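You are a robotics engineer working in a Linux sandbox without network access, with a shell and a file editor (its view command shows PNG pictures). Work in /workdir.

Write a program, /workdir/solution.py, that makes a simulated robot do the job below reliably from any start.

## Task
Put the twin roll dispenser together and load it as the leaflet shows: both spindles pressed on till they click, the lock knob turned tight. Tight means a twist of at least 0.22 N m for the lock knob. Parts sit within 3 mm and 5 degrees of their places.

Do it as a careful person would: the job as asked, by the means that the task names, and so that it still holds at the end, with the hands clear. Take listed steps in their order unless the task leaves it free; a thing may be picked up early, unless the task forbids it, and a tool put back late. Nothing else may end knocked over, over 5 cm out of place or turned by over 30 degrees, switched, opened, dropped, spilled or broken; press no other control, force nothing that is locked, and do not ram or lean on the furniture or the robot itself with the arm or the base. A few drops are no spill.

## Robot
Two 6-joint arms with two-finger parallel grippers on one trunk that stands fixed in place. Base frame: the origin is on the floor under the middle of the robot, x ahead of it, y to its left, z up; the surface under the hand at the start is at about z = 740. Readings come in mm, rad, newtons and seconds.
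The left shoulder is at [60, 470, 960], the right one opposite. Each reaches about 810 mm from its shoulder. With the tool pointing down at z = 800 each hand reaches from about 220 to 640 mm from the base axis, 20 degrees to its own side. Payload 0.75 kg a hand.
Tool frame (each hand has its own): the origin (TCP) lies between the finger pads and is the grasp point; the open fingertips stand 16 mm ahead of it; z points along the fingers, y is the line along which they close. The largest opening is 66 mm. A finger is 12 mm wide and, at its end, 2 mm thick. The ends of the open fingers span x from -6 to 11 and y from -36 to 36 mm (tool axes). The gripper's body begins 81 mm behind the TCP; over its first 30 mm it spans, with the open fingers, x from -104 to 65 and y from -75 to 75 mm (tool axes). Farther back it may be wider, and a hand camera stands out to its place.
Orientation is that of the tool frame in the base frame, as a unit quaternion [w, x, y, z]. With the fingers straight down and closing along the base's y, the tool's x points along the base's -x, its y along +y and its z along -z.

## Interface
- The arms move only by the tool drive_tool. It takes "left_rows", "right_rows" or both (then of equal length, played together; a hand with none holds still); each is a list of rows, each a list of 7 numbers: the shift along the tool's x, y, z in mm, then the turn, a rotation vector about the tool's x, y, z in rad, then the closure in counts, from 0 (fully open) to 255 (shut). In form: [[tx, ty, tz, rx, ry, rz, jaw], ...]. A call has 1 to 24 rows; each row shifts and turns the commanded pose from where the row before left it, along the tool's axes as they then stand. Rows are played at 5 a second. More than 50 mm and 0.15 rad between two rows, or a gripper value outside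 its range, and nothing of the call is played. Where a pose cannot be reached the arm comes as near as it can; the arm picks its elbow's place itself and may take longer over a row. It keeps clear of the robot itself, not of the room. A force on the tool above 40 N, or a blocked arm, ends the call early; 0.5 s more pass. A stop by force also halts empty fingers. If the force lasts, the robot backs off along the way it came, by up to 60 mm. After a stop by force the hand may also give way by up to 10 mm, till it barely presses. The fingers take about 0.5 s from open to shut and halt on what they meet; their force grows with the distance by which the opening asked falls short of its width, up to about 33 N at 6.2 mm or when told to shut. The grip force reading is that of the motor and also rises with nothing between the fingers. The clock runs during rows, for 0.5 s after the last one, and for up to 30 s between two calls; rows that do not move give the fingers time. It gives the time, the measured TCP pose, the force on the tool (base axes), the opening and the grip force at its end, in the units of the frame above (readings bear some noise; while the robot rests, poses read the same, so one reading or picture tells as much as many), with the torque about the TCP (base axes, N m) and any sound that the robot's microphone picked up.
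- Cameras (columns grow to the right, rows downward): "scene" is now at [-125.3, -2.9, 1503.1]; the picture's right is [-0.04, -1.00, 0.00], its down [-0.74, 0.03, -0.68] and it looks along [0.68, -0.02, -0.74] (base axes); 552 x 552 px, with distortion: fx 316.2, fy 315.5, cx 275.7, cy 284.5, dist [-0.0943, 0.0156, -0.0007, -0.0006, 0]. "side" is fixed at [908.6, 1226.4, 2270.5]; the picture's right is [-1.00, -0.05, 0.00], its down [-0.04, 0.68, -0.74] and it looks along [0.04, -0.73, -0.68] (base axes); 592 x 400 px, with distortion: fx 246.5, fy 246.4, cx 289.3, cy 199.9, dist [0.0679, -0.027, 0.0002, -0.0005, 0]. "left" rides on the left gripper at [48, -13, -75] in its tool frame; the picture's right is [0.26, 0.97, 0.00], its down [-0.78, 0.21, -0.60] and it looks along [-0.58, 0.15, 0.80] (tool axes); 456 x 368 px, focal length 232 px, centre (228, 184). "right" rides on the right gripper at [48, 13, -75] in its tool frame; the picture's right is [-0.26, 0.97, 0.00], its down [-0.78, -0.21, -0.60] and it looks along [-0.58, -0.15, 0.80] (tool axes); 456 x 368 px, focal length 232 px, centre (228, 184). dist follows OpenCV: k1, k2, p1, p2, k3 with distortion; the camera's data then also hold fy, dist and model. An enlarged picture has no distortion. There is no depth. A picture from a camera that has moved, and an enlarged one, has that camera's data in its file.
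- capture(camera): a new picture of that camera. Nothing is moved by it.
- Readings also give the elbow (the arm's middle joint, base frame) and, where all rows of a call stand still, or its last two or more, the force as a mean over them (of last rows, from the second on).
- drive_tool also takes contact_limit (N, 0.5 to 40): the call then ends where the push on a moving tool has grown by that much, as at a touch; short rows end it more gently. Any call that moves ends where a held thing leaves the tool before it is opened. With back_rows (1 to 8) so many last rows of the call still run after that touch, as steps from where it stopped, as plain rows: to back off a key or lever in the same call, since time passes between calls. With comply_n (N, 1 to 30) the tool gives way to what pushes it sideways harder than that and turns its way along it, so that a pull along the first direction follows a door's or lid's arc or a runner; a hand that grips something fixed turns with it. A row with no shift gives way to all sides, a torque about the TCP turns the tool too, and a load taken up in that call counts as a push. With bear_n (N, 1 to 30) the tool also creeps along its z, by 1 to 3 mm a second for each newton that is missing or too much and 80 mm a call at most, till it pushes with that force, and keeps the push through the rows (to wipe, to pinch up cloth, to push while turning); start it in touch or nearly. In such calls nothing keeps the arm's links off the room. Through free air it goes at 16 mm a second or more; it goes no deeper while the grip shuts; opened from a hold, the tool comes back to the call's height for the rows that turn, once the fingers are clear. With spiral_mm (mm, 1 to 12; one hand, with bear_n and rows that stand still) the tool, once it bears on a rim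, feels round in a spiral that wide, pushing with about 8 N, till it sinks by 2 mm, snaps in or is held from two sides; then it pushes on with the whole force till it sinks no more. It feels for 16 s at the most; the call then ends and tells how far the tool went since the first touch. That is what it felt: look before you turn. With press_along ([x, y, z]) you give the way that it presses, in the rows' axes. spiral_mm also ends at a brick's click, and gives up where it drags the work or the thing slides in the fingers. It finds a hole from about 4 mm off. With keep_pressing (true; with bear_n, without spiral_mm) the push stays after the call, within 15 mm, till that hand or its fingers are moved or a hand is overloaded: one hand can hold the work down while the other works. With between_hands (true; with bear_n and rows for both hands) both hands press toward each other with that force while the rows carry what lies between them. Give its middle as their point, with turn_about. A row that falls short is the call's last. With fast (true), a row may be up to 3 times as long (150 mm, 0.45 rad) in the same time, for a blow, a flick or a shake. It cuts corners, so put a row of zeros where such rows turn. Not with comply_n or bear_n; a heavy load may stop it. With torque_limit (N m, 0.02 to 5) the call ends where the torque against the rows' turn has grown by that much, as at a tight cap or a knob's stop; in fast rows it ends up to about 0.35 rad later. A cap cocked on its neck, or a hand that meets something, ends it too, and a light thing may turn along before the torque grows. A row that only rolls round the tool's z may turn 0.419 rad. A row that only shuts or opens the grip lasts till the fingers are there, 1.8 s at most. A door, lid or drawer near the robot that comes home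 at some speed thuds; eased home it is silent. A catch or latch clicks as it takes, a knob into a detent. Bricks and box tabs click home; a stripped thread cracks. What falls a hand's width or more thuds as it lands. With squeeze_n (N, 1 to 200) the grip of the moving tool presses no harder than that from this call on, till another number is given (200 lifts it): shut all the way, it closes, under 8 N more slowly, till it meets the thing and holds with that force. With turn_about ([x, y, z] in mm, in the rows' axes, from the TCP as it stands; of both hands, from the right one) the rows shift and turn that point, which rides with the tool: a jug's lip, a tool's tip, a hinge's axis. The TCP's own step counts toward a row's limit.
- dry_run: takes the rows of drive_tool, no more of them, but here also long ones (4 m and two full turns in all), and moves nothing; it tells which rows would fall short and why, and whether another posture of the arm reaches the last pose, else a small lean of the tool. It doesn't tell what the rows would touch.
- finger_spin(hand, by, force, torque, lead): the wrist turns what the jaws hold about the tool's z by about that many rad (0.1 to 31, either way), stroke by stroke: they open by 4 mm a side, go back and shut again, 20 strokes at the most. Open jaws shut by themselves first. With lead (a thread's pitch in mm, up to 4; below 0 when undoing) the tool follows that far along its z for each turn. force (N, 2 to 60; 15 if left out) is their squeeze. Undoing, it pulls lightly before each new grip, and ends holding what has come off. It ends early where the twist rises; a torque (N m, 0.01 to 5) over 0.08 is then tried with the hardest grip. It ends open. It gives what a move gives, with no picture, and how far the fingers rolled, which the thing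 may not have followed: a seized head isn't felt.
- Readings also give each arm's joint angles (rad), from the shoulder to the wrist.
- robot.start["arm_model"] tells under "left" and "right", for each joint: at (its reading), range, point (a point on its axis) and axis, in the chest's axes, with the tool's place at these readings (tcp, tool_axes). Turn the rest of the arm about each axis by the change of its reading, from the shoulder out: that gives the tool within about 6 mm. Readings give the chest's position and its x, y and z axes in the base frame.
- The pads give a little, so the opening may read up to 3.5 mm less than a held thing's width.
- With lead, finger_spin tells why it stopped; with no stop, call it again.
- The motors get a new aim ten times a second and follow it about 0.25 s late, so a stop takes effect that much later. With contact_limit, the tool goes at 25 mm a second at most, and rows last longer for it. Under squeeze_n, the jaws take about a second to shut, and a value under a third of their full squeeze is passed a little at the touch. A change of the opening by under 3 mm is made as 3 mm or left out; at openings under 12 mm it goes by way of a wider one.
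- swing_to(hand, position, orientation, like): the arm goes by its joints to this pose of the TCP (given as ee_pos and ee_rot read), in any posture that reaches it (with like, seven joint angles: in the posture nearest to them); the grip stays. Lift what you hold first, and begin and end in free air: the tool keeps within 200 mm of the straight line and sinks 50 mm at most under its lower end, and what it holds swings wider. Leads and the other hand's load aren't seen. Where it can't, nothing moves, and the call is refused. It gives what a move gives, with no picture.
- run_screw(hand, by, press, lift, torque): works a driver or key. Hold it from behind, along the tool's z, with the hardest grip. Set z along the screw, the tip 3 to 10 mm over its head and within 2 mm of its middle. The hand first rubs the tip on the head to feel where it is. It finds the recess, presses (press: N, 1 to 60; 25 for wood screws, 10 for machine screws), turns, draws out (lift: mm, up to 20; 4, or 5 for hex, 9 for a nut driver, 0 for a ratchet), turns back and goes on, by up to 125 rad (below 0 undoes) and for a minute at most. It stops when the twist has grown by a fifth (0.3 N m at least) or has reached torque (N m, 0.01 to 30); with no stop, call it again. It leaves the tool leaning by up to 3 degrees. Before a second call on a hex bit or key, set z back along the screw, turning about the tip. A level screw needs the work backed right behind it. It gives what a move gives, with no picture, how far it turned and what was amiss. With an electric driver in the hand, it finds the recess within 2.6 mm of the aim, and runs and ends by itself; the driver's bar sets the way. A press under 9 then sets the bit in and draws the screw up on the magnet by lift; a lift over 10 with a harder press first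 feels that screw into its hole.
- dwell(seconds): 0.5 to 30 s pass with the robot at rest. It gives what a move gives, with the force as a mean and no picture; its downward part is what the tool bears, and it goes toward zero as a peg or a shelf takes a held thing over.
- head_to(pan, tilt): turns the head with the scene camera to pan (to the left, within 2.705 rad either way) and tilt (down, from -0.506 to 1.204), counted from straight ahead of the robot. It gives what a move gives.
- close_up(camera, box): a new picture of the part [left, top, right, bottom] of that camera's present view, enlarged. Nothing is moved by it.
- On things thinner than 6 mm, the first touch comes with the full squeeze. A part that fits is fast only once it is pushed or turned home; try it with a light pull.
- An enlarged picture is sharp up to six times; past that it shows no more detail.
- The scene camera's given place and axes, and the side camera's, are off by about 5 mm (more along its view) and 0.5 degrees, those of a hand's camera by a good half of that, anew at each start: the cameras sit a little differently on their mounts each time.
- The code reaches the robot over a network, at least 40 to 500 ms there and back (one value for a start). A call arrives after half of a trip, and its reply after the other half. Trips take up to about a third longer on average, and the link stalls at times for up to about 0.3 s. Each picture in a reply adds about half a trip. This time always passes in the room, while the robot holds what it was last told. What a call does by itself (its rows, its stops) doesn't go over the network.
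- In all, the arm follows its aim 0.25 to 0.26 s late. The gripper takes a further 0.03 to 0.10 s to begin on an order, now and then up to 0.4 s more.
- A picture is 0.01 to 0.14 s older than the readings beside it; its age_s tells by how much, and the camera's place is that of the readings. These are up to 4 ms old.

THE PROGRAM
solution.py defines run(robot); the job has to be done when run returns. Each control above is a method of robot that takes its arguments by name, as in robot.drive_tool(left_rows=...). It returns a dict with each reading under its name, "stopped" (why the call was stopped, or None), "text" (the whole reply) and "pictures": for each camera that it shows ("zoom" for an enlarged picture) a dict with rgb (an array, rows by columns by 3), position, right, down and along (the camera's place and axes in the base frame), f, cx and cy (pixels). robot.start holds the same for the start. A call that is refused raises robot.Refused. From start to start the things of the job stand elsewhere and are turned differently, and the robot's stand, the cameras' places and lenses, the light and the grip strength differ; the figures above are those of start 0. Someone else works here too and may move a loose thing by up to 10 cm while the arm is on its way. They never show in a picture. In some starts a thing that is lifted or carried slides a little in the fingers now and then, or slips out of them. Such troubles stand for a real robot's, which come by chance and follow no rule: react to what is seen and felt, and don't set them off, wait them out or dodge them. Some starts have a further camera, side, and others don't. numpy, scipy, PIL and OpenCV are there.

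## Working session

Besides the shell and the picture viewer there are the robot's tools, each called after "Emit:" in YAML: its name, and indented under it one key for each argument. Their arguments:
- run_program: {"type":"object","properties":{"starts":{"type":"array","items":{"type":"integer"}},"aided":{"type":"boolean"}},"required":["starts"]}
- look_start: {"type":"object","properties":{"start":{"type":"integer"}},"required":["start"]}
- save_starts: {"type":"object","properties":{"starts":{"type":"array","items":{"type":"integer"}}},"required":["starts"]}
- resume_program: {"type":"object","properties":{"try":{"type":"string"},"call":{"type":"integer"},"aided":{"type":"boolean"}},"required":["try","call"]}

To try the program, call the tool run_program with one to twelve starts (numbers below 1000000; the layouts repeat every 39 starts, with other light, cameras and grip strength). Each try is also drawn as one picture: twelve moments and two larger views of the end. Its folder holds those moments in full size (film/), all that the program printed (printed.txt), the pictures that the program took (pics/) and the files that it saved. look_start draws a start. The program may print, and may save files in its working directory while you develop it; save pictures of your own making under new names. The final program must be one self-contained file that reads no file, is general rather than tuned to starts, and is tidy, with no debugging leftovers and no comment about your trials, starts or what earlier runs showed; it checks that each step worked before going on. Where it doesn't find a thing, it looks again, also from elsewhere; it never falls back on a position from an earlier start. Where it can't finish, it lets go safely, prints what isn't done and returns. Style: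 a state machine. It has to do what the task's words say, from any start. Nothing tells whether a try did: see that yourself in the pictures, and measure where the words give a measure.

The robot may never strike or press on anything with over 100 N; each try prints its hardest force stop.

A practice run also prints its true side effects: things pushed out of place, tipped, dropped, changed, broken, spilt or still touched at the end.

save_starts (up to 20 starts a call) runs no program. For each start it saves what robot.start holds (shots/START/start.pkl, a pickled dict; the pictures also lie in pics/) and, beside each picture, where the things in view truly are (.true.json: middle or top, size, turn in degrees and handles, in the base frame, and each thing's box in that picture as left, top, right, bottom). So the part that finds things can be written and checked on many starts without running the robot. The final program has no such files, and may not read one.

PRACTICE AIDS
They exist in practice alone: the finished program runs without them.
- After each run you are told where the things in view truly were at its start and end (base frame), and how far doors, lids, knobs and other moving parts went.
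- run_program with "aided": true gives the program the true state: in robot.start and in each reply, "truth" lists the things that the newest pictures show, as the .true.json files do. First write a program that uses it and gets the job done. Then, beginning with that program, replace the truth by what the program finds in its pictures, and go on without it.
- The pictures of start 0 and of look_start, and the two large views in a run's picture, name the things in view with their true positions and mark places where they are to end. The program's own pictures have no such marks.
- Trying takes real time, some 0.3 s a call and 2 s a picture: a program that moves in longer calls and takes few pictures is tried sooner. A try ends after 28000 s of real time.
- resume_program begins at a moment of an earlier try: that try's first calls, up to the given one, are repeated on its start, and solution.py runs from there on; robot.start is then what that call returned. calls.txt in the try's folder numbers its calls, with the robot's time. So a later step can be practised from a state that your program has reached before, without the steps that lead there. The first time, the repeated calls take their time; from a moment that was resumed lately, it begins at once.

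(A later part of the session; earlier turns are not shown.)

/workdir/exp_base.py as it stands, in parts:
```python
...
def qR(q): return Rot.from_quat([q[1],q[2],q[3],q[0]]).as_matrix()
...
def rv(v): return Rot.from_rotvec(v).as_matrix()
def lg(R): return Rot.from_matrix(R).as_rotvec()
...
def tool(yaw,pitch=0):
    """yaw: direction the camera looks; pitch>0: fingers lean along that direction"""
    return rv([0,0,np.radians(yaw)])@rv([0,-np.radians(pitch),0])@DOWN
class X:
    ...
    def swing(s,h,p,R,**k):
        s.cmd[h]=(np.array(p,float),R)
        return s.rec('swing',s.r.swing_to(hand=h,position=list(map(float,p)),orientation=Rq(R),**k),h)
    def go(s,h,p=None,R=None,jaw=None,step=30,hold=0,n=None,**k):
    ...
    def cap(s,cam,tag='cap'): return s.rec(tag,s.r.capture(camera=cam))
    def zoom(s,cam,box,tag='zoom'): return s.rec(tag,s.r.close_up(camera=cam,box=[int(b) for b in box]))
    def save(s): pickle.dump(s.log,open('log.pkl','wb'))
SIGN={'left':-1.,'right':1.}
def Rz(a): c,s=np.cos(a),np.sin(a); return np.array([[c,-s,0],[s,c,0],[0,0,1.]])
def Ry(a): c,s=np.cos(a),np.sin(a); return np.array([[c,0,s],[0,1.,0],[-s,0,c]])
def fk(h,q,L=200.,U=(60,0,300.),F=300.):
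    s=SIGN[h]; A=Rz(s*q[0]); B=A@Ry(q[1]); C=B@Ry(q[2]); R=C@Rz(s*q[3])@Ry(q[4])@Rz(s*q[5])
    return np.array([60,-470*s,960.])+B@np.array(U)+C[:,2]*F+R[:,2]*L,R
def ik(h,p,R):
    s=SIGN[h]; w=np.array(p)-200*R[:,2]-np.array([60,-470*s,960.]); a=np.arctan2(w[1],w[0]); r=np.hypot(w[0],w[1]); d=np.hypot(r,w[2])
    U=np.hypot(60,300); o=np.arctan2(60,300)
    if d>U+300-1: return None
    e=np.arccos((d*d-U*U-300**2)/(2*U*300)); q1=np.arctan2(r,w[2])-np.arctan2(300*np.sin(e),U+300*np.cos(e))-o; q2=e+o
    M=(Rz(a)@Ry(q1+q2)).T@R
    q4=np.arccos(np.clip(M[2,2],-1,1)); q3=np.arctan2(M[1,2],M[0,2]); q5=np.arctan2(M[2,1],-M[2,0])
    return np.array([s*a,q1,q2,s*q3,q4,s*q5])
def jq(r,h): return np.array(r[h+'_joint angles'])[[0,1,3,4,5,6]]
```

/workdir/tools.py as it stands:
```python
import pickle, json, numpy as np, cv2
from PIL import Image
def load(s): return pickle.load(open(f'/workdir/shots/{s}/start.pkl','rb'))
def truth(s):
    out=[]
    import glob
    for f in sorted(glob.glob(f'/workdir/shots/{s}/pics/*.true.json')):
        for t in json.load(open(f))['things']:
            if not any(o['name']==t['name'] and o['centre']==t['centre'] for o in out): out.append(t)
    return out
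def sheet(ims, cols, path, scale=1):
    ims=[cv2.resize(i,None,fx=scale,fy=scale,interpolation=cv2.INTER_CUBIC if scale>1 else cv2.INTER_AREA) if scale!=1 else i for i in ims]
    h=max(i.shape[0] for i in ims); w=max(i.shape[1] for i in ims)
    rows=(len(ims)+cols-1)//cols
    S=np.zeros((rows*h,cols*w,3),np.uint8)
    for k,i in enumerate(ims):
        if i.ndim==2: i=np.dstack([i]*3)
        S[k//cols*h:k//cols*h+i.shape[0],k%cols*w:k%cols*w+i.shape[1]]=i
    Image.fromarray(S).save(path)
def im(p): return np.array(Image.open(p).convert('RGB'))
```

```bash
cd /workdir; cat > an1.py <<'E'
exec(open('/workdir/exp_base.py').read())
from tools import *
import sys
def camR(c):
    R=np.array([c['right'],c['down'],c['along']]).T; U,_,V=np.linalg.svd(R); return U@V
def ortho(c,R=None,p=None,res=1.0,X0=200,X1=800,Y0=-700,Y1=700):
    R=camR(c) if R is None else R; p=c['position'] if p is None else p
    K=np.array([[c['f'],0,c['cx']-.5],[0,c['f'],c['cy']-.5],[0,0,1]])
    A=np.array([[0,-res,X1-p[0]],[-res,0,Y1-p[1]],[0,0,740-p[2]]])
    H=K@R.T@A; sz=(int((Y1-Y0)/res),int((X1-X0)/res))
    o=cv2.warpPerspective(c['rgb'],H,sz,flags=cv2.INTER_LINEAR|cv2.WARP_INVERSE_MAP)
    m=cv2.warpPerspective(np.ones(c['rgb'].shape[:2],np.uint8),H,sz,flags=cv2.INTER_NEAREST|cv2.WARP_INVERSE_MAP)
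    u,v=np.meshgrid(np.arange(sz[0]),np.arange(sz[1])); m[(H[2,0]*u+H[2,1]*v+H[2,2])<=0]=0
    return o,cv2.erode(m,np.ones((5,5),np.uint8))>0,H
def wood(o):
    h=cv2.cvtColor(cv2.blur(o,(3,3)),cv2.COLOR_RGB2HSV); return (h[...,0]>8)&(h[...,0]<28)&(h[...,1]>45)&(h[...,1]<175)&(h[...,2]>45)
def band(o,m):
    g=np.log(o.astype(np.float32).sum(2)+10); w=m.astype(np.float32)
    f=lambda s:cv2.GaussianBlur(g*w,(0,0),s)/(cv2.GaussianBlur(w,(0,0),s)+1e-6)
    return (f(1.0)-f(5))*w
def register(c,G,GM):
    R=camR(c);p=np.array(c['position'],float); K=np.array([[c['f'],0,c['cx']-.5],[0,c['f'],c['cy']-.5],[0,0,1]])
    for S in (36,8,3):
        o,m,H=ortho(c,R,p); m&=cv2.morphologyEx(wood(o).astype(np.uint8),cv2.MORPH_CLOSE,np.ones((5,5),np.uint8))>0; m=cv2.erode(m.astype(np.uint8),np.ones((5,5),np.uint8))>0
        g=band(o,m); P=[];U=[];W=18
        for v in range(W+S,600-W-S,14):
            for u in range(W+S,1400-W-S,14):
                if not m[v,u] or m[v-W:v+W+1,u-W:u+W+1].mean()<.95: continue
                r=cv2.matchTemplate(G[v-W-S:v+W+S+1,u-W-S:u+W+S+1],g[v-W:v+W+1,u-W:u+W+1],cv2.TM_CCOEFF_NORMED)
                j,i=np.unravel_index(r.argmax(),r.shape)
                if r[j,i]<.6 or min(i,j)==0 or max(i,j)==2*S: continue
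                di=(r[j,i-1]-r[j,i+1])/(2*(r[j,i-1]-2*r[j,i]+r[j,i+1])); dj=(r[j-1,i]-r[j+1,i])/(2*(r[j-1,i]-2*r[j,i]+r[j+1,i]))
                P.append([800-(v+j-S+dj),700-(u+i-S+di),740]); w=H@[u,v,1]; U.append(w[:2]/w[2])
        if len(P)<15: return None
        P=np.array(P);U=np.array(U)
        ok,r,t,inl=cv2.solvePnPRansac(P,U,K,None,lg(R.T),-R.T@p,True,500,2.0 if S>10 else .7)
        if not ok or len(inl)<12: return None
        R=rv(r.ravel()).T; p=-R@t.ravel()
    return p,R,len(inl),len(P)
if __name__=='__main__':
  for run in sys.argv[1:]:
    L=pickle.load(open(f'runs/{run}/log.pkl','rb'))
    O=np.zeros((600,1400,3),np.uint8);M=np.zeros((600,1400),bool)
    for t,r,_,_ in L:
        if t=='tile':
            o,m,_=ortho(r['pictures']['zoom']); O[m]=o[m]; M|=m
    GM=M&(cv2.morphologyEx(wood(O).astype(np.uint8),cv2.MORPH_CLOSE,np.ones((5,5),np.uint8))>0); GM=cv2.erode(GM.astype(np.uint8),np.ones((5,5),np.uint8))>0; G=band(O,GM)
    Image.fromarray(np.vstack([O,np.dstack([np.clip(G*600+128,0,255).astype(np.uint8)]*3)])).save('tmp/a.png')
    out=[]
    for t,r,cmd,last in L:
        if t in('left','right'):
            c=r['pictures'][t]; e=register(c,G,GM)
            if e is None: continue
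            out.append((t,c['position'],camR(c),e,last,cmd[t]))
            if len(out)%4==0: print(t,jq(last,t),e[0]-c['position'],np.degrees(lg(e[1]@camR(c).T)),e[2:])
    print(len(out)); pickle.dump(out,open(f'tmp/{run}.pkl','wb'))
E
time python3 an1.py 005_start10 005_start18 005_start0
```

```text
right [0.47 0.39 1.33 0.   1.43 1.76] [ 1.4 10.4 -3.2] [-2.81  0.74 -2.24] (27, 420)
right [ 0.64  0.38  1.34 -0.    1.8   1.88] [ 0.19  7.49 -1.2 ] [-3.38 -0.42 -1.77] (28, 376)
left [ 0.76  0.22  1.7  -0.    0.89  0.  ] [-6.68  8.05 -6.32] [-3.12 -1.05  1.53] (12, 175)
left [ 0.49 -0.11  1.91 -0.01  1.37 -1.72] [-7.65  6.38  3.36] [-0.7  -0.83  2.06] (24, 267)
left [ 0.3   0.44  1.15 -0.    1.57 -1.09] [-11.31  -0.3   -2.22] [-0.08 -1.98  2.17] (14, 65)
21
right [ 0.45  0.23  1.57 -0.01  1.73  0.  ] [31.81 -7.38  6.48] [0.53 8.05 1.26] (42, 197)
right [0.63 0.38 1.34 0.   1.8  1.87] [-7.37 -1.42 -2.03] [0.05 1.07 1.38] (28, 372)
left [0.63 0.62 1.04 0.   1.85 0.  ] [ 64.07 -20.87  -1.47] [ 1.12 14.83 -1.27] (31, 99)
left [ 0.19  0.23  1.63 -0.    0.95 -0.  ] [-15.86  -4.63 -14.43] [-0.9  -2.46 -1.27] (15, 240)
18
right [ 0.61  0.64  1.01 -0.07  1.7   0.84] [  2.72 -18.57   4.2 ] [2.44 3.81 1.02] (17, 348)
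right [ 0.45  0.23  1.57 -0.    1.74 -0.  ] [-6.58 -4.67 -5.23] [2.24 2.11 0.11] (32, 534)
right [ 0.21 -0.01  2.01 -0.2   0.9  -0.75] [5.22 0.79 8.07] [ 0.73  4.41 -0.61] (14, 349)
left [ 0.08 -0.03  1.96  0.    1.23 -0.29] [ 7.64 -4.45  2.68] [ 2.94  0.79 -1.59] (24, 554)
left [0.54 0.16 1.74 0.   0.92 0.48] [-3.41 -3.5  -6.06] [ 2.05 -2.04 -1.66] (33, 342)
left [ 0.3  -0.05  1.97  0.    0.9  -0.01] [ 1.37 -4.3  -3.8 ] [ 2.38 -1.02 -1.62] (26, 543)
left [ 0.3   0.44  1.15 -0.    1.57 -1.08] [ -5.16 -21.87   0.62] [ 4.56 -1.76 -0.3 ] (22, 386)
29
real	1m10.843s
user	1m11.708s
sys	0m1.279s
```

View /workdir/tmp/a.png

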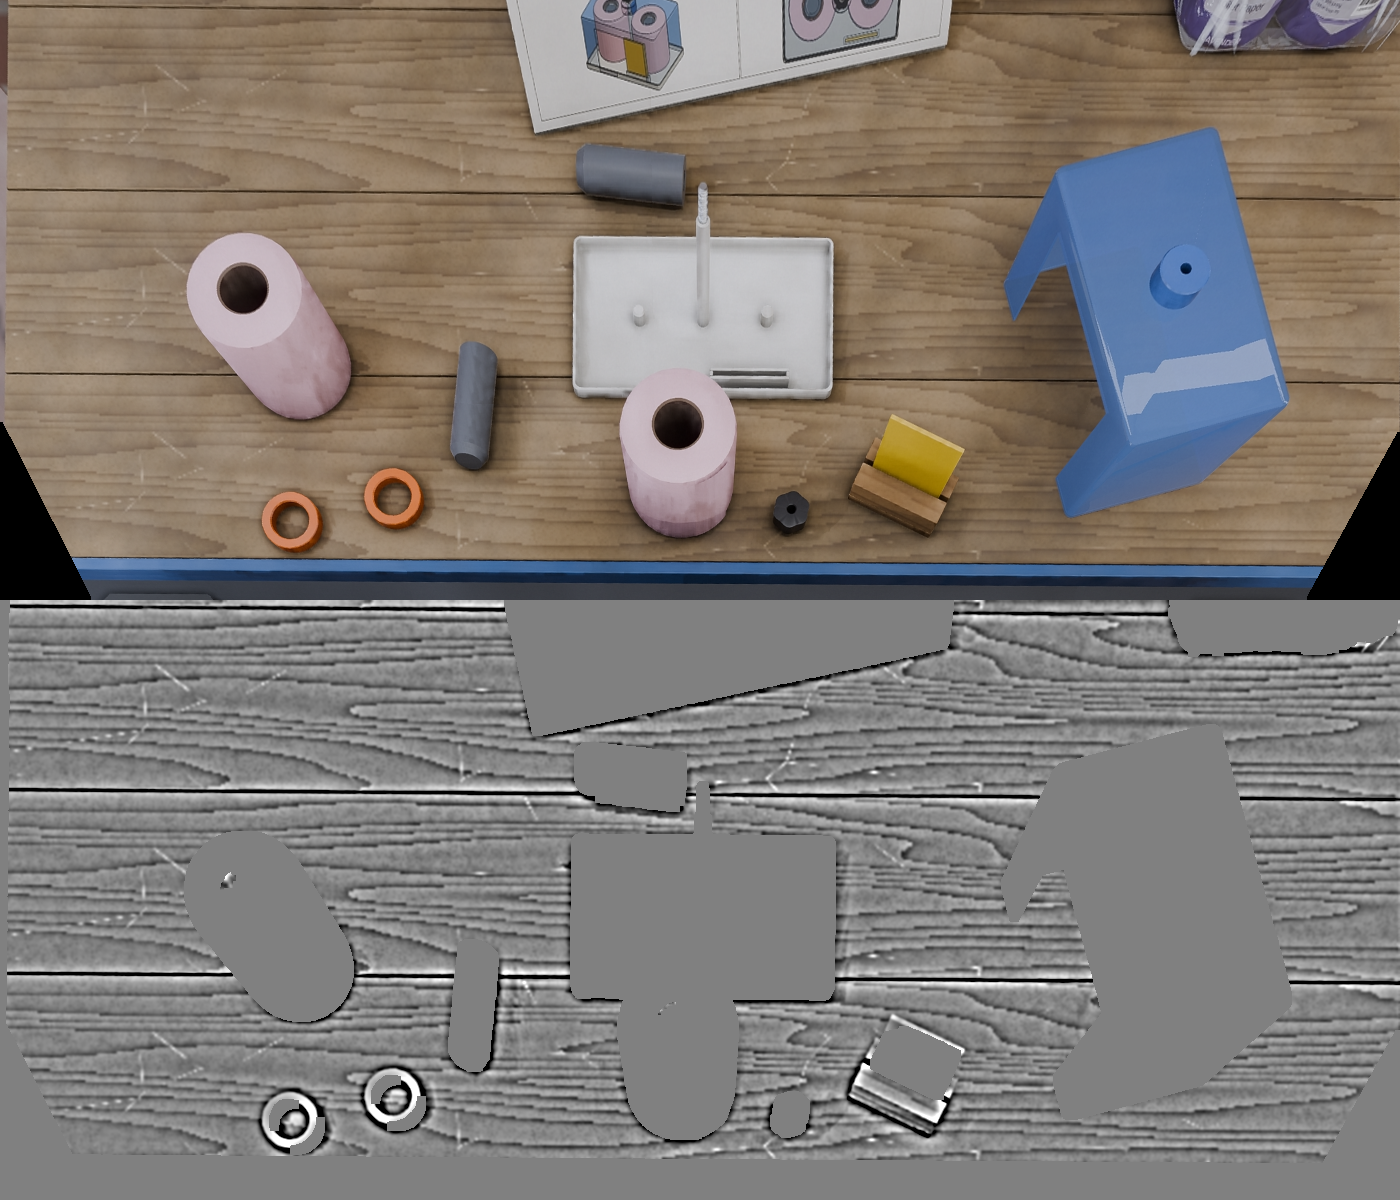

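```bash
cd /workdir; python3 - <<'E'
s=open('an1.py').read()
a=s.index("        ok,r,t,inl"); b=s.index("    return p,R,len(inl)")
s=s[:a]+'''        Hh,k=cv2.findHomography(P[:,:2],U,cv2.RANSAC,2.0 if S>10 else 1.0)
        if Hh is None or k.sum()<12: return None
        inl=np.flatnonzero(k)
        def f(x):
            v=(P[inl]-p-x[:3])@(rv(x[3:]/200)@R)@K.T; return (v[:,:2]/v[:,2:]-U[inl]).ravel()
        o=least_squares(f,np.zeros(6),loss='soft_l1',f_scale=.3); p=p+o.x[:3]; R=rv(o.x[3:]/200)@R
'''+s[b:].replace("return p,R,len(inl),len(P)","return p,R,len(inl),len(P),round(o.fun.std(),2)")
s=s.replace("import sys","import sys\nfrom scipy.optimize import least_squares").replace("len(out)%4==0","len(out)%7==0")
open('an1.py','w').write(s)
E
time python3 an1.py 005_start10 005_start18 005_start0
```

```text
right [ 0.53 -0.11  2.16  0.    0.77  1.15] [-0.13  8.43 -0.74] [-1.5   0.93 -1.27] (445, 446, np.float64(0.18))
right [ 0.24 -0.08  1.96  0.    1.28 -1.06] [-1.86 10.91  1.33] [-2.15  0.61 -1.75] (650, 655, np.float64(0.22))
right [ 0.64  0.38  1.34 -0.    1.8   1.88] [ 1.86  7.71 -1.88] [-3.47 -0.26 -1.88] (375, 376, np.float64(0.13))
left [ 0.13 -0.31  2.24  0.    0.88  0.  ] [0.18 5.66 4.32] [-1.07 -1.07  2.08] (278, 288, np.float64(0.22))
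left [0.55 0.31 1.53 0.   1.33 1.15] [0.95 7.32 1.43] [-1.24 -1.16  2.21] (378, 380, np.float64(0.2))
left [ 0.5   0.15  1.63  0.    1.38 -0.  ] [-0.87  3.43  2.07] [-1.18 -0.66  2.15] (212, 231, np.float64(0.2))
left [ 0.3   0.44  1.15 -0.    1.57 -1.09] [-6.39  5.28  0.63] [-0.65 -1.08  2.03] (432, 434, np.float64(0.37))
52
right [ 0.53 -0.11  2.16  0.01  0.77  1.14] [-8.48 -3.62 -0.13] [-0.45  0.62  1.45] (415, 419, np.float64(0.18))
right [ 0.24 -0.08  1.96 -0.    1.28 -1.06] [-5.92 -9.07  1.51] [-0.07  1.23  1.5 ] (416, 425, np.float64(0.2))
right [0.63 0.38 1.34 0.   1.8  1.87] [-8.29 -2.45 -0.1 ] [0.29 0.9  1.38] (370, 371, np.float64(0.14))
left [ 0.14 -0.31  2.24 -0.    0.88  0.01] [-5.68 -2.84 -5.53] [-1.15 -0.33 -1.45] (356, 370, np.float64(0.22))
left [0.54 0.31 1.54 0.   1.33 1.15] [-8.41 -2.   -2.74] [-2.08  0.54 -1.6 ] (458, 471, np.float64(0.16))
left [ 0.5   0.15  1.63  0.    1.38 -0.  ] [-6.66 -2.08 -5.05] [-2.02  0.46 -1.67] (179, 188, np.float64(0.25))
left [ 0.3   0.44  1.15  0.    1.57 -1.09] [-5.37 -4.02 -7.49] [-1.95  0.14 -1.95] (358, 367, np.float64(0.26))
52
right [0.36 0.72 0.88 0.   1.91 0.  ] [ 2.54 -9.02  2.62] [2.58 3.47 0.79] (371, 378, np.float64(0.18))
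right [ 0.98  0.28  1.6  -0.25  1.3  -0.15] [ 4.13 -6.32  1.73] [-0.61  3.65 -0.43] (708, 714, np.float64(0.18))
right [ 0.83  0.36  1.44 -0.    1.37 -1.29] [ 1.21 -4.76 -1.27] [0.41 3.79 0.37] (270, 273, np.float64(0.18))
left [ 0.76  0.22  1.7   0.    0.9  -0.  ] [ 0.79 -4.76 -2.74] [ 1.68 -1.68 -1.79] (405, 411, np.float64(0.16))
left [ 0.66 -0.06  2.02 -0.46  0.81  0.47] [ 2.58 -4.32  0.22] [ 1.64 -1.48 -2.08] (527, 535, np.float64(0.14))
left [ 0.3  -0.05  1.97  0.    0.9  -0.01] [ 2.25 -2.83 -2.09] [ 2.3  -0.78 -1.75] (535, 545, np.float64(0.15))
left [ 0.82  0.55  1.11 -0.01  1.5  -1.57] [-4.45 -9.19 -1.56] [ 1.85 -2.18 -1.07] (114, 118, np.float64(0.16))
51
real	1m6.041s
user	1m7.588s
sys	0m1.253s
```

```bash
cd /workdir; cat > an2.py <<'E'
from an1 import *
def chain(h,q):
    s=SIGN[h]; A=Rz(s*q[0]); B=A@Ry(q[1]); C=B@Ry(q[2]); D=C@Rz(s*q[3]); E=D@Ry(q[4]); R=E@Rz(s*q[5])
    p0=np.array([60,-470*s,960.]); p1=p0+B@np.array([59.4,0,299.5]); p2=p1+C[:,2]*300.3; p3=p2+R[:,2]*199.3
    return [p0,p0,p1,p2,p2,p2],[s*A[:,2],A[:,1],A[:,1],s*C[:,2],D[:,1],s*R[:,2]],p3,R
def grav(h,q):
    P,A,p3,R=chain(h,q); g=np.array([0,0,-9.81e-3])
    bodies=[(1,0.8,P[0]*.3+P[2]*.7),(2,.6,(P[2]+P[3])/2),(4,.9,P[3]+R[:,2]*90+R[:,0]*5)]
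    return np.array([sum(m*np.cross(c-P[j],g)@A[j] for k,m,c in bodies if k>=j or (j==5 and k==4)) for j in range(6)])
for run in sys.argv[1:]:
    D=pickle.load(open(f'tmp/{run}.pkl','rb'))
    L=pickle.load(open(f'runs/{run}/log.pkl','rb')); sc=[r['pictures']['scene'] for t,r,_,_ in L if t=='scene'][0]
    D=[d for d in D if d[3][2]>150]
    pre=[]
    for h,cp,cR,e,last,cmd in D:
        q=jq(last,h); P,A,p3,R=chain(h,q)
        # virtual table points seen by this camera
        d=np.array([[u,v,1] for u in(-.5,0,.5) for v in(-.7,-.3,.1)])@e[1].T; X=e[0]+d*((740-e[0][2])/d[:,2:])
        qc=ik(h,*cmd)
        pre.append((h,cp,cR,X,(X-e[0])@e[1],P,A,grav(h,q),np.sign(qc-q)))
    def model(x,mode,out=False):
        res=[];E=[]
        for h,cp,cR,X,V,P,A,tau,dr in pre:
            y=x[6:36] if h=='left' else x[36:66]
            dq=y[:6]*.02
            if mode>=1: dq=dq+y[12:18]*.01*tau
            if mode>=2: dq=dq+y[18:24]*.005*np.tanh(tau/.1)
            if mode>=3: dq=dq+y[24:30]*.005*dr
            p=cp+cR@y[6:9]*2;R=cR@rv(y[9:12]*.005)
            for j in range(5,-1,-1):
                Q=rv(A[j]*dq[j]); p=P[j]+Q@(p-P[j]); R=Q@R
            d=(X-sc['position'])@rv(x[3:6]*.007).T; o=sc['position']+x[:3]*4; Xt=o+d*((740-o[2])/d[:,2:])
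            W=(Xt-p)@R; res.append(((W[:,:2]/W[:,2:]-V[:,:2]/V[:,2:])*232).ravel())
            if out:
                f=lambda z:(lambda W:(W[:,:2]/W[:,2:]-V[:,:2]/V[:,2:]).ravel())((Xt-p-z[:3])@(rv(z[3:])@R)); z=least_squares(f,np.zeros(6),x_scale=[1,1,1,.005,.005,.005]).x
                tcp=P[3]+A[5]*SIGN[h]*200
                E.append([*(z[:3]+np.cross(z[3:],tcp-p)),*np.degrees(z[3:])])
        return np.array(E) if out else np.concatenate(res+[x*.5])
    for mode in range(4):
        r=least_squares(model,np.zeros(66),args=(mode,)); E=model(r.x,mode,True)
        print(run,mode,'px',r.fun[:-66].std().round(2),'tcp mm,deg',E.std(0),abs(E).max(0))
        if mode==2:
            print(' scene',r.x[:3]*4,np.degrees(r.x[3:6]*.007))
            for y in (r.x[6:36],r.x[36:]): print(' off',np.degrees(y[:6]*.02),'cam',y[6:9]*2,np.degrees(y[9:12]*.005),'\n  flex',np.degrees(y[12:18]*.01),'play',np.degrees(y[18:24]*.005))
E
time python3 an2.py 005_start10 005_start18 005_start0
```

```text
005_start10 0 px 0.37 tcp mm,deg [0.79 0.63 0.83 0.17 0.16 0.06] [3.03 1.89 2.35 0.48 0.64 0.15]
005_start10 1 px 0.28 tcp mm,deg [0.63 0.61 0.62 0.13 0.15 0.06] [2.07 1.41 1.62 0.28 0.45 0.17]
005_start10 2 px 0.27 tcp mm,deg [0.63 0.61 0.62 0.13 0.15 0.06] [2.1  1.45 1.6  0.28 0.45 0.17]
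 scene [ 5.01 -5.97 -1.34] [-0.13 -0.1  -0.86]
 off [ 0.62  1.48 -1.43  0.31 -0.85  1.82] cam [-1.6   3.08  1.49] [ 0.23 -0.19 -0.26] 
  flex [ 0.   -0.1  -0.04 -0.27  0.24 -0.03] play [-0.    0.09 -0.09  0.1  -0.04 -0.08]
 off [-0.26  0.29 -0.56 -1.94  1.77  2.69] cam [-0.08  0.62  0.8 ] [-0.15 -0.27  0.07] 
  flex [ 0.   -0.02  0.04  0.74  0.09  0.07] play [-0.    0.02 -0.04 -0.1   0.    0.18]
005_start10 3 px 0.26 tcp mm,deg [0.61 0.61 0.63 0.13 0.14 0.06] [2.01 1.51 1.6  0.27 0.44 0.16]
005_start18 0 px 0.27 tcp mm,deg [0.45 0.51 0.57 0.12 0.09 0.04] [1.48 1.16 1.3  0.23 0.25 0.1 ]
005_start18 1 px 0.26 tcp mm,deg [0.43 0.52 0.54 0.11 0.09 0.04] [1.2  1.33 1.35 0.24 0.24 0.1 ]
005_start18 2 px 0.25 tcp mm,deg [0.41 0.51 0.54 0.11 0.09 0.04] [1.12 1.31 1.34 0.25 0.24 0.1 ]
 scene [ 5.56  3.   -1.34] [ 0.11 -0.15  0.05]
 off [-0.44 -0.33  0.18  1.63 -0.56 -2.33] cam [ 1.14 -2.76  4.05] [ 0.05 -0.19 -0.  ] 
  flex [ 0.    0.01  0.04  0.3  -0.12 -0.03] play [ 0.   -0.02  0.01 -0.02  0.04 -0.08]
 off [-0.13  0.47 -0.68  0.11  1.03 -1.55] cam [-0.68 -2.58 -1.61] [0.2  0.26 0.08] 
  flex [ 0.   -0.02  0.02 -0.58  0.04 -0.03] play [-0.    0.03 -0.04  0.13  0.01 -0.07]
005_start18 3 px 0.24 tcp mm,deg [0.42 0.5  0.53 0.11 0.09 0.04] [1.14 1.41 1.34 0.27 0.26 0.1 ]
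005_start0 0 px 0.21 tcp mm,deg [0.34 0.4  0.38 0.08 0.07 0.04] [1.41 1.94 0.88 0.37 0.22 0.1 ]
005_start0 1 px 0.2 tcp mm,deg [0.37 0.4  0.35 0.09 0.08 0.03] [1.25 1.91 0.8  0.37 0.23 0.1 ]
005_start0 2 px 0.19 tcp mm,deg [0.37 0.39 0.34 0.08 0.08 0.03] [1.19 1.85 0.75 0.36 0.25 0.09]
 scene [-3.03  3.17  1.57] [-0.11 -0.09 -0.16]
 off [ 1.4  -0.13  0.7  -2.74 -0.47  0.47] cam [0.69 1.78 3.04] [ 0.12  0.04 -0.03] 
  flex [-0.    0.01 -0.13  0.01 -0.01  0.  ] play [ 0.   -0.01  0.04  0.01  0.01  0.01]
 off [-1.34 -0.08 -0.11  2.57  2.84 -2.06] cam [-1.02  1.72  2.99] [-0.08  0.18  0.04] 
  flex [ 0.    0.   -0.06 -0.12  0.04 -0.04] play [-0.   -0.01 -0.01  0.07  0.06 -0.1 ]
005_start0 3 px 0.18 tcp mm,deg [0.36 0.37 0.33 0.08 0.08 0.03] [1.12 1.71 0.74 0.33 0.23 0.07]
real	0m24.234s
user	0m32.935s
sys	0m0.161s
```

```bash
cd /workdir; cat > an3.py <<'E'
import sys; runs=sys.argv[1:]; sys.argv=sys.argv[:1]
exec(open('an2.py').read().split('for run in')[0])
A=[]
for run in runs:
    L=pickle.load(open(f'runs/{run}/log.pkl','rb'))
    A+=[(h,jq(d,h),np.array(d[h+'_ee_pos']),qR(d[h+'_ee_rot'])) for t,d,c,_ in L if t=='go' for h in SIGN if d[h+'_ee_pos'][2]<1060]
f=lambda x:np.concatenate([fk(h,q,x[0],(x[1],0,x[2]),x[3])[0]-p+[x[4],x[5]*SIGN[h],x[6]] for h,q,p,R in A])
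r=least_squares(f,[200,60,300,300,0,0,0]);print(r.x,r.fun.std())
def ik2(h,p,R):
    q=ik(h,p,R)
    f=lambda q:(lambda P,Q:np.r_[P-p,200*lg(Q@R.T)])(*fk(h,q,199.3,(59.55,0,300),300))
    return least_squares(f,q).x
np.set_printoptions(precision=1)
for run in runs:
    L=pickle.load(open(f'runs/{run}/log.pkl','rb'))
    for h in SIGN:
        rows=[];prev=None
        for t,r,cmd,last in L:
            if t==h:
                q=jq(last,h); qc=ik2(h,*cmd[h])
                if prev is not None and abs(qc-q).max()<.2: rows.append((qc-q,grav(h,q),q-prev))
                prev=q
        e,g,d=map(np.array,zip(*rows)); o=[]
        for j in range(6):
            k=abs(d[:,j])>.05
            if k.sum()<4: o.append('-'); continue
            s=np.sign(d[k,j]); M=np.c_[-g[k,j],s,s*abs(g[k,j]),s*0+1][:,:{0:4,1:3,2:3,3:2,4:2,5:2}[j]]
            if j==0: M=M[:,[1,3]]
            c=np.linalg.lstsq(M,e[k,j]*1000,rcond=None)[0]; o.append(f'{c}±{(e[k,j]*1000-M@c).std():.1f}')
        print(run,h,*o)
    print(g.min(0),g.max(0))
for a in rows[:12]: print(a[0]*1000,a[1],np.sign(a[2]))
E
python3 an3.py 005_start10 005_start18 005_start0
```

```text
[199.78  59.62 299.99 300.1   -0.09  -0.05   0.1 ] 0.3008238501344103
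005_start10 left [ 0.8 -0.6]±2.1 [2.8 2.7 1.6]±1.6 [ 1.9 10.1 -1.2]±2.3 [18.2  3.4]±1.4 [2.4 3.4]±3.1 [-136.     2.9]±2.9
005_start10 right [ 0.9 -0.1]±1.6 [2.8 6.7 1. ]±2.0 [  1.4 -12.1   5.3]±3.5 [1.1 2.2]±1.2 [-6.9  3.3]±3.4 [-91.4   3.7]±2.9
[ 0.   3.   3.  -0.3 -0.3 -0. ] [0.  8.4 3.7 0.3 0.3 0. ]
005_start18 left [ 1.7 -0.1]±2.0 [2.7 1.7 1.7]±1.5 [ 1.9 17.1 -2.8]±2.1 [-4.3  2.2]±1.0 [3.6 3.4]±3.0 [-142.8    2.9]±1.9
005_start18 right [ 0.7 -0.5]±2.2 [2.8 2.3 1.5]±1.5 [1.7 6.5 0.4]±2.6 [-5.4  3.7]±2.7 [-2.1  4.2]±3.5 [-28.3   3.1]±3.1
[ 0.   3.   3.  -0.3 -0.3 -0. ] [0.  8.4 3.7 0.3 0.3 0. ]
005_start0 left [ 1.1 -0.3]±1.9 [ 2.9 -0.3  2.1]±2.0 [ 2.1 18.1 -3. ]±2.6 [15.4  2.1]±1.2 [-6.6  5.3]±3.2 [-119.9    2.4]±2.2
005_start0 right [ 1.3 -0.4]±2.2 [2.7 5.3 1. ]±1.6 [1.8 2.6 1.1]±2.5 [5.  1.4]±1.7 [-1.5  3.1]±2.0 [-97.8   3.1]±2.8
[ 0.   3.   3.1 -0.3 -0.3 -0. ] [0.  8.4 3.7 0.3 0.3 0. ]
[ -2.2 -28.8  -0.9   0.    1.3   1.6] [ 0.   6.3  3.4  0.  -0.  -0. ] [ 1. -1.  1.  1.  1. -1.]
[ -0.5 -15.7  -1.2  -0.   -4.5  10. ] [0.  3.  3.5 0.  0.2 0. ] [-1. -1.  1.  0. -1.  1.]
[  0.2  -5.4 -14.    0.    4.    0. ] [ 0.   7.3  3.2  0.  -0.3 -0. ] [ 1.  1. -1.  0.  1.  1.]
[  0.1  -8.  -15.2  -0.2  -4.7   4. ] [ 0.   7.9  3.3  0.  -0.2  0. ] [-1.  1. -1. -1. -1.  1.]
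[ -0.9 -24.6   3.9  -0.   -2.7   3. ] [ 0.   4.9  3.2 -0.  -0.3  0. ] [-1. -1.  1.  1.  0.  1.]
[  1.4 -19.4  -0.3   3.   -5.7  -4.5] [ 0.   3.9  3.4 -0.   0.2 -0. ] [ 1. -1.  1. -1. -1. -1.]
[ -1.7  -8.4 -11.2  -2.    2.3  -2. ] [ 0.   8.1  3.2 -0.  -0.3 -0. ] [-1.  1. -1.  1.  1. -1.]
[ -6.2 -26.4  -0.2   3.   -2.8  -8.8] [ 0.   5.7  3.3  0.  -0.1 -0. ] [-1. -1.  1. -1. -1. -1.]
[  3.1  -4.4 -15.2   1.2  -7.7   5.4] [ 0.   6.   3.5 -0.3  0.1 -0. ] [ 1.  1. -1.  1. -1.  1.]
[  1.5  -5.3 -16.3   0.   -4.9  -2. ] [ 0.   6.3  3.7 -0.   0.2 -0. ] [-1.  1. -1. -1. -1. -1.]
[  2.5  -4.5 -13.7  -2.    0.8   7.4] [ 0.   6.9  3.5 -0.  -0.   0. ] [ 1.  1. -1.  1.  1.  1.]
[ -3.4 -26.    0.8   2.    3.9  -2. ] [ 0.   6.   3.1  0.  -0.3  0. ] [-1. -1.  1. -1.  1. -1.]
```

```bash
cd /workdir; cat >> exp_base.py <<'E'
def proj(c,P):
    import cv2
    v=np.array(P,float)-c['position']; v=np.array([v@c['right'],v@c['down'],v@c['along']])
    return cv2.projectPoints(v[None],np.zeros(3),np.zeros(3),np.array([[c['f'],0,c['cx']],[0,c.get('fy',c['f']),c['cy']],[0,0,1]]),np.array(c.get('dist',[0.]*5)))[0].ravel()
def tiles(x):
    c=x.cap('scene','scene')['pictures']['scene']
    for X_ in (370,640):
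        for Y in (-500,-250,0,250,500):
            u=proj(c,[X_,Y,740]); x.zoom('scene',[u[0]-60,u[1]-60,u[0]+60,u[1]+60],'tile')
    return c
def sw(x,h,p,R):
    q=ik(h,p,R); return x.swing(h,p,R,like=[q[0],q[1],0,*q[2:]])
def zoomat(x,h,c,P,r,tag):
    u=proj(c,P); s=r*c['f']/((np.array(P)-c['position'])@c['along']); H,W=c['rgb'].shape[:2]
    return x.zoom(h,[max(0,u[0]-s*W/H),max(0,u[1]-s),min(W,u[0]+s*W/H),min(H,u[1]+s)],tag)
E
cat > e.py <<'E'
def run(robot):
    x=X(robot)
    x.swing('left',[230,640,1080],tool(45)); x.swing('right',[230,-640,1080],tool(-45))
    sc=tiles(x)
    x.zoom('scene',[288,232,326,262],'leaf')
    def look(h,p,R,targets,via=True):
        if via: x.go(h,[*x.cmd[h][0][:2],990]); sw(x,h,[p[0],p[1],990],R)
        x.go(h,p,R); x.go(h); x.go(h); c=x.cap(h,h)['pictures'][h]
        for n,P,r in targets:
            try: zoomat(x,h,c,P,r,n)
            except robot.Refused as e: print(e)
    plate=[('slot',[420,-48,755],50),('peg',[480,-64,750],30),('corner',[404,-128,750],30)]
    look('right',[430,-95,830],tool(45),plate)
    look('right',[400,-110,800],tool(45,30),plate+[('post',[480,0,865],30)])
    look('right',[455,-25,915],tool(45,10),[('post',[480,0,870],25)])
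    look('right',[426,-402,915],tool(0),[('boss',[426,-402,865],35)])
    look('right',[360,-402,900],tool(0,20),[('boss',[426,-402,865],35)])
    look('right',[284,-88,815],tool(60),[('knob',[284,-88,755],30)])
    look('right',[309,-197,880],tool(60),[('shutter',[309,-197,800],60)])
    x.go('right',[309,-197,990]); sw(x,'right',[330,-100,1000],tool(0))
    for j in (0,100,200,255):
        x.go('right',jaw=j,hold=2); x.cap('right','fing')
    x.go('right',jaw=0)
    look('left',[431,402,890],tool(0),[('roll',[431,402,838],65)])
    look('left',[300,306,800],tool(-20),[('ring',[300,306,748],40)])
    look('left',[470,215,800],tool(170,-10),[('spindle',[434,220,758],35),('spindle',[382,224,758],70)])
    x.go('left',[470,215,1000])
    sw(x,'left',[330,170,1050],tool(-60,45))
    for y in (0,90,135,-45):
        sw(x,'right',[330,-100,1000],tool(y)); x.go('right'); c=x.cap('left','grip')['pictures']['left']; zoomat(x,'left',c,[330,-100,1100],150,'gripz'); zoomat(x,'scene',sc,[330,-100,1100],150,'gripz'); zoomat(x,'scene',sc,[330,-100,1030],60,'gripz')
    x.save(); print('.'*1500)
E
cat exp_base.py e.py > solution.py
```

```text
(no output)
```

Emit:
run_program:
  starts: [0]

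```text
start 0: the program ran to its end; ended at 105 s after 127 calls; force stops 0; side effects: none; picture: runs/006_start0/film.png
truly, at the start (base frame, mm): back plate middle [480.0, 0.0, 811.0], turned -90.0 degrees; dispenser cover middle [426.0, -402.0, 805.0], turned -165.0 degrees; shutter middle [309.0, -197.0, 793.0], turned -116.0 degrees; brake ring middle [276.0, 407.0, 745.0], turned 144.0 degrees; pink toilet roll middle [315.0, 21.0, 789.0], turned -73.0 degrees; brake ring middle [300.0, 306.0, 745.0], turned 53.0 degrees; pink toilet roll middle [431.0, 402.0, 789.0], turned 118.0 degrees; lock knob middle [284.0, -88.0, 751.0], turned 50.0 degrees; roll spindle middle [612.0, 71.0, 758.0], turned 84.0 degrees; roll spindle middle [382.0, 224.0, 758.0], turned 175.0 degrees; slotted block middle [309.0, -197.0, 754.0], turned -116.0 degrees
truly, at the end (base frame, mm): back plate middle [480.0, 0.0, 811.0], turned -90.0 degrees; dispenser cover middle [426.0, -402.0, 805.0], turned -165.0 degrees; shutter middle [309.0, -197.0, 793.0], turned -116.0 degrees; brake ring middle [276.0, 407.0, 745.0], turned 144.0 degrees; pink toilet roll middle [315.0, 21.0, 789.0], turned -73.0 degrees; brake ring middle [300.0, 306.0, 745.0], turned 53.0 degrees; pink toilet roll middle [431.0, 402.0, 789.0], turned 118.0 degrees; lock knob middle [284.0, -88.0, 751.0], turned 50.0 degrees; roll spindle middle [612.0, 71.0, 758.0], turned 84.0 degrees; roll spindle middle [382.0, 224.0, 758.0], turned 175.0 degrees; slotted block middle [309.0, -197.0, 754.0], turned -116.0 degrees
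 -0.01] w 66.0 0.1 None [] []
go t 97.1 p [ 329.9 -101.3  991.9] err [-0.1 -1.3 -8.1] [-0.89  0.73 -0.32] F [-1.2, -1.3, -0.6] T [0.03, -0.09, 0.0] w 66.0 0.0 None [] ['left_mean force', 'right_mean force', "right joints allow a turn about the tool's z of"]
swing t 99.1 p [ 329.8 -101.3  991.9] err [-0.2 -1.3 -8.1] [-0.93  0.76 -0.65] F [-1.3, -1.7, -1.4] T [0.11, -0.06, 0.0] w 66.0 0.1 None [] []
go t 99.9 p [ 329.8 -101.2  991.9] err [-0.2 -1.2 -8.1] [-0.93  0.76 -0.65] F [-0.7, -0.6, -0.3] T [0.06, -0.06, 0.02] w 66.0 0.0 None [] ['left_mean force', 'right_mean force', "right joints allow a turn about the tool's z of"]
swing t 103.7 p [ 329.3 -100.6  991.7] err [-0.7 -0.6 -8.3] [-0.78  0.82  0.23] F [0.2, 0.5, 0.7] T [0.02, -0.08, 0.0] w 66.0 0.1 None [] []
go t 104.5 p [ 329.3 -100.6  991.6] err [-0.7 -0.6 -8.4] [-0.78  0.82  0.23] F [-0.3, -0.1, -0.1] T [0.0, -0.14, 0.0] w 66.0 0.0 None [] ['left_mean force', 'right_mean force', "right joints allow a turn about the tool's z of"]
.........................................................................................................................................................................................................................................................................................................................................................................................................................................................................................................................................................................................................................................................................................................................................................................................................................................................................................................................................................................................................................................................................................................................................................................................................................................................................................................................................................................................................................................................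...................................................................................................
```

```bash
cd /workdir; python3 -c "
from tools import *
L=pickle.load(open('runs/006_start0/log.pkl','rb'))
Z=[(i,t,list(r['pictures'].values())[0]['rgb'].copy()) for i,(t,r,_,_) in enumerate(L) if r.get('pictures') and t not in('tile','scene','left','right')]
for i,t,z in Z: cv2.putText(z,f'{i} {t}',(5,20),0,.6,(255,255,0),2)
sheet([z for i,t,z in Z if t not in ('grip','gripz','fing','leaf')],4,'tmp/a.png')
sheet([z for i,t,z in Z if t in ('gripz',)],3,'tmp/b.png',.8)
"
```

```text
(no output)
```

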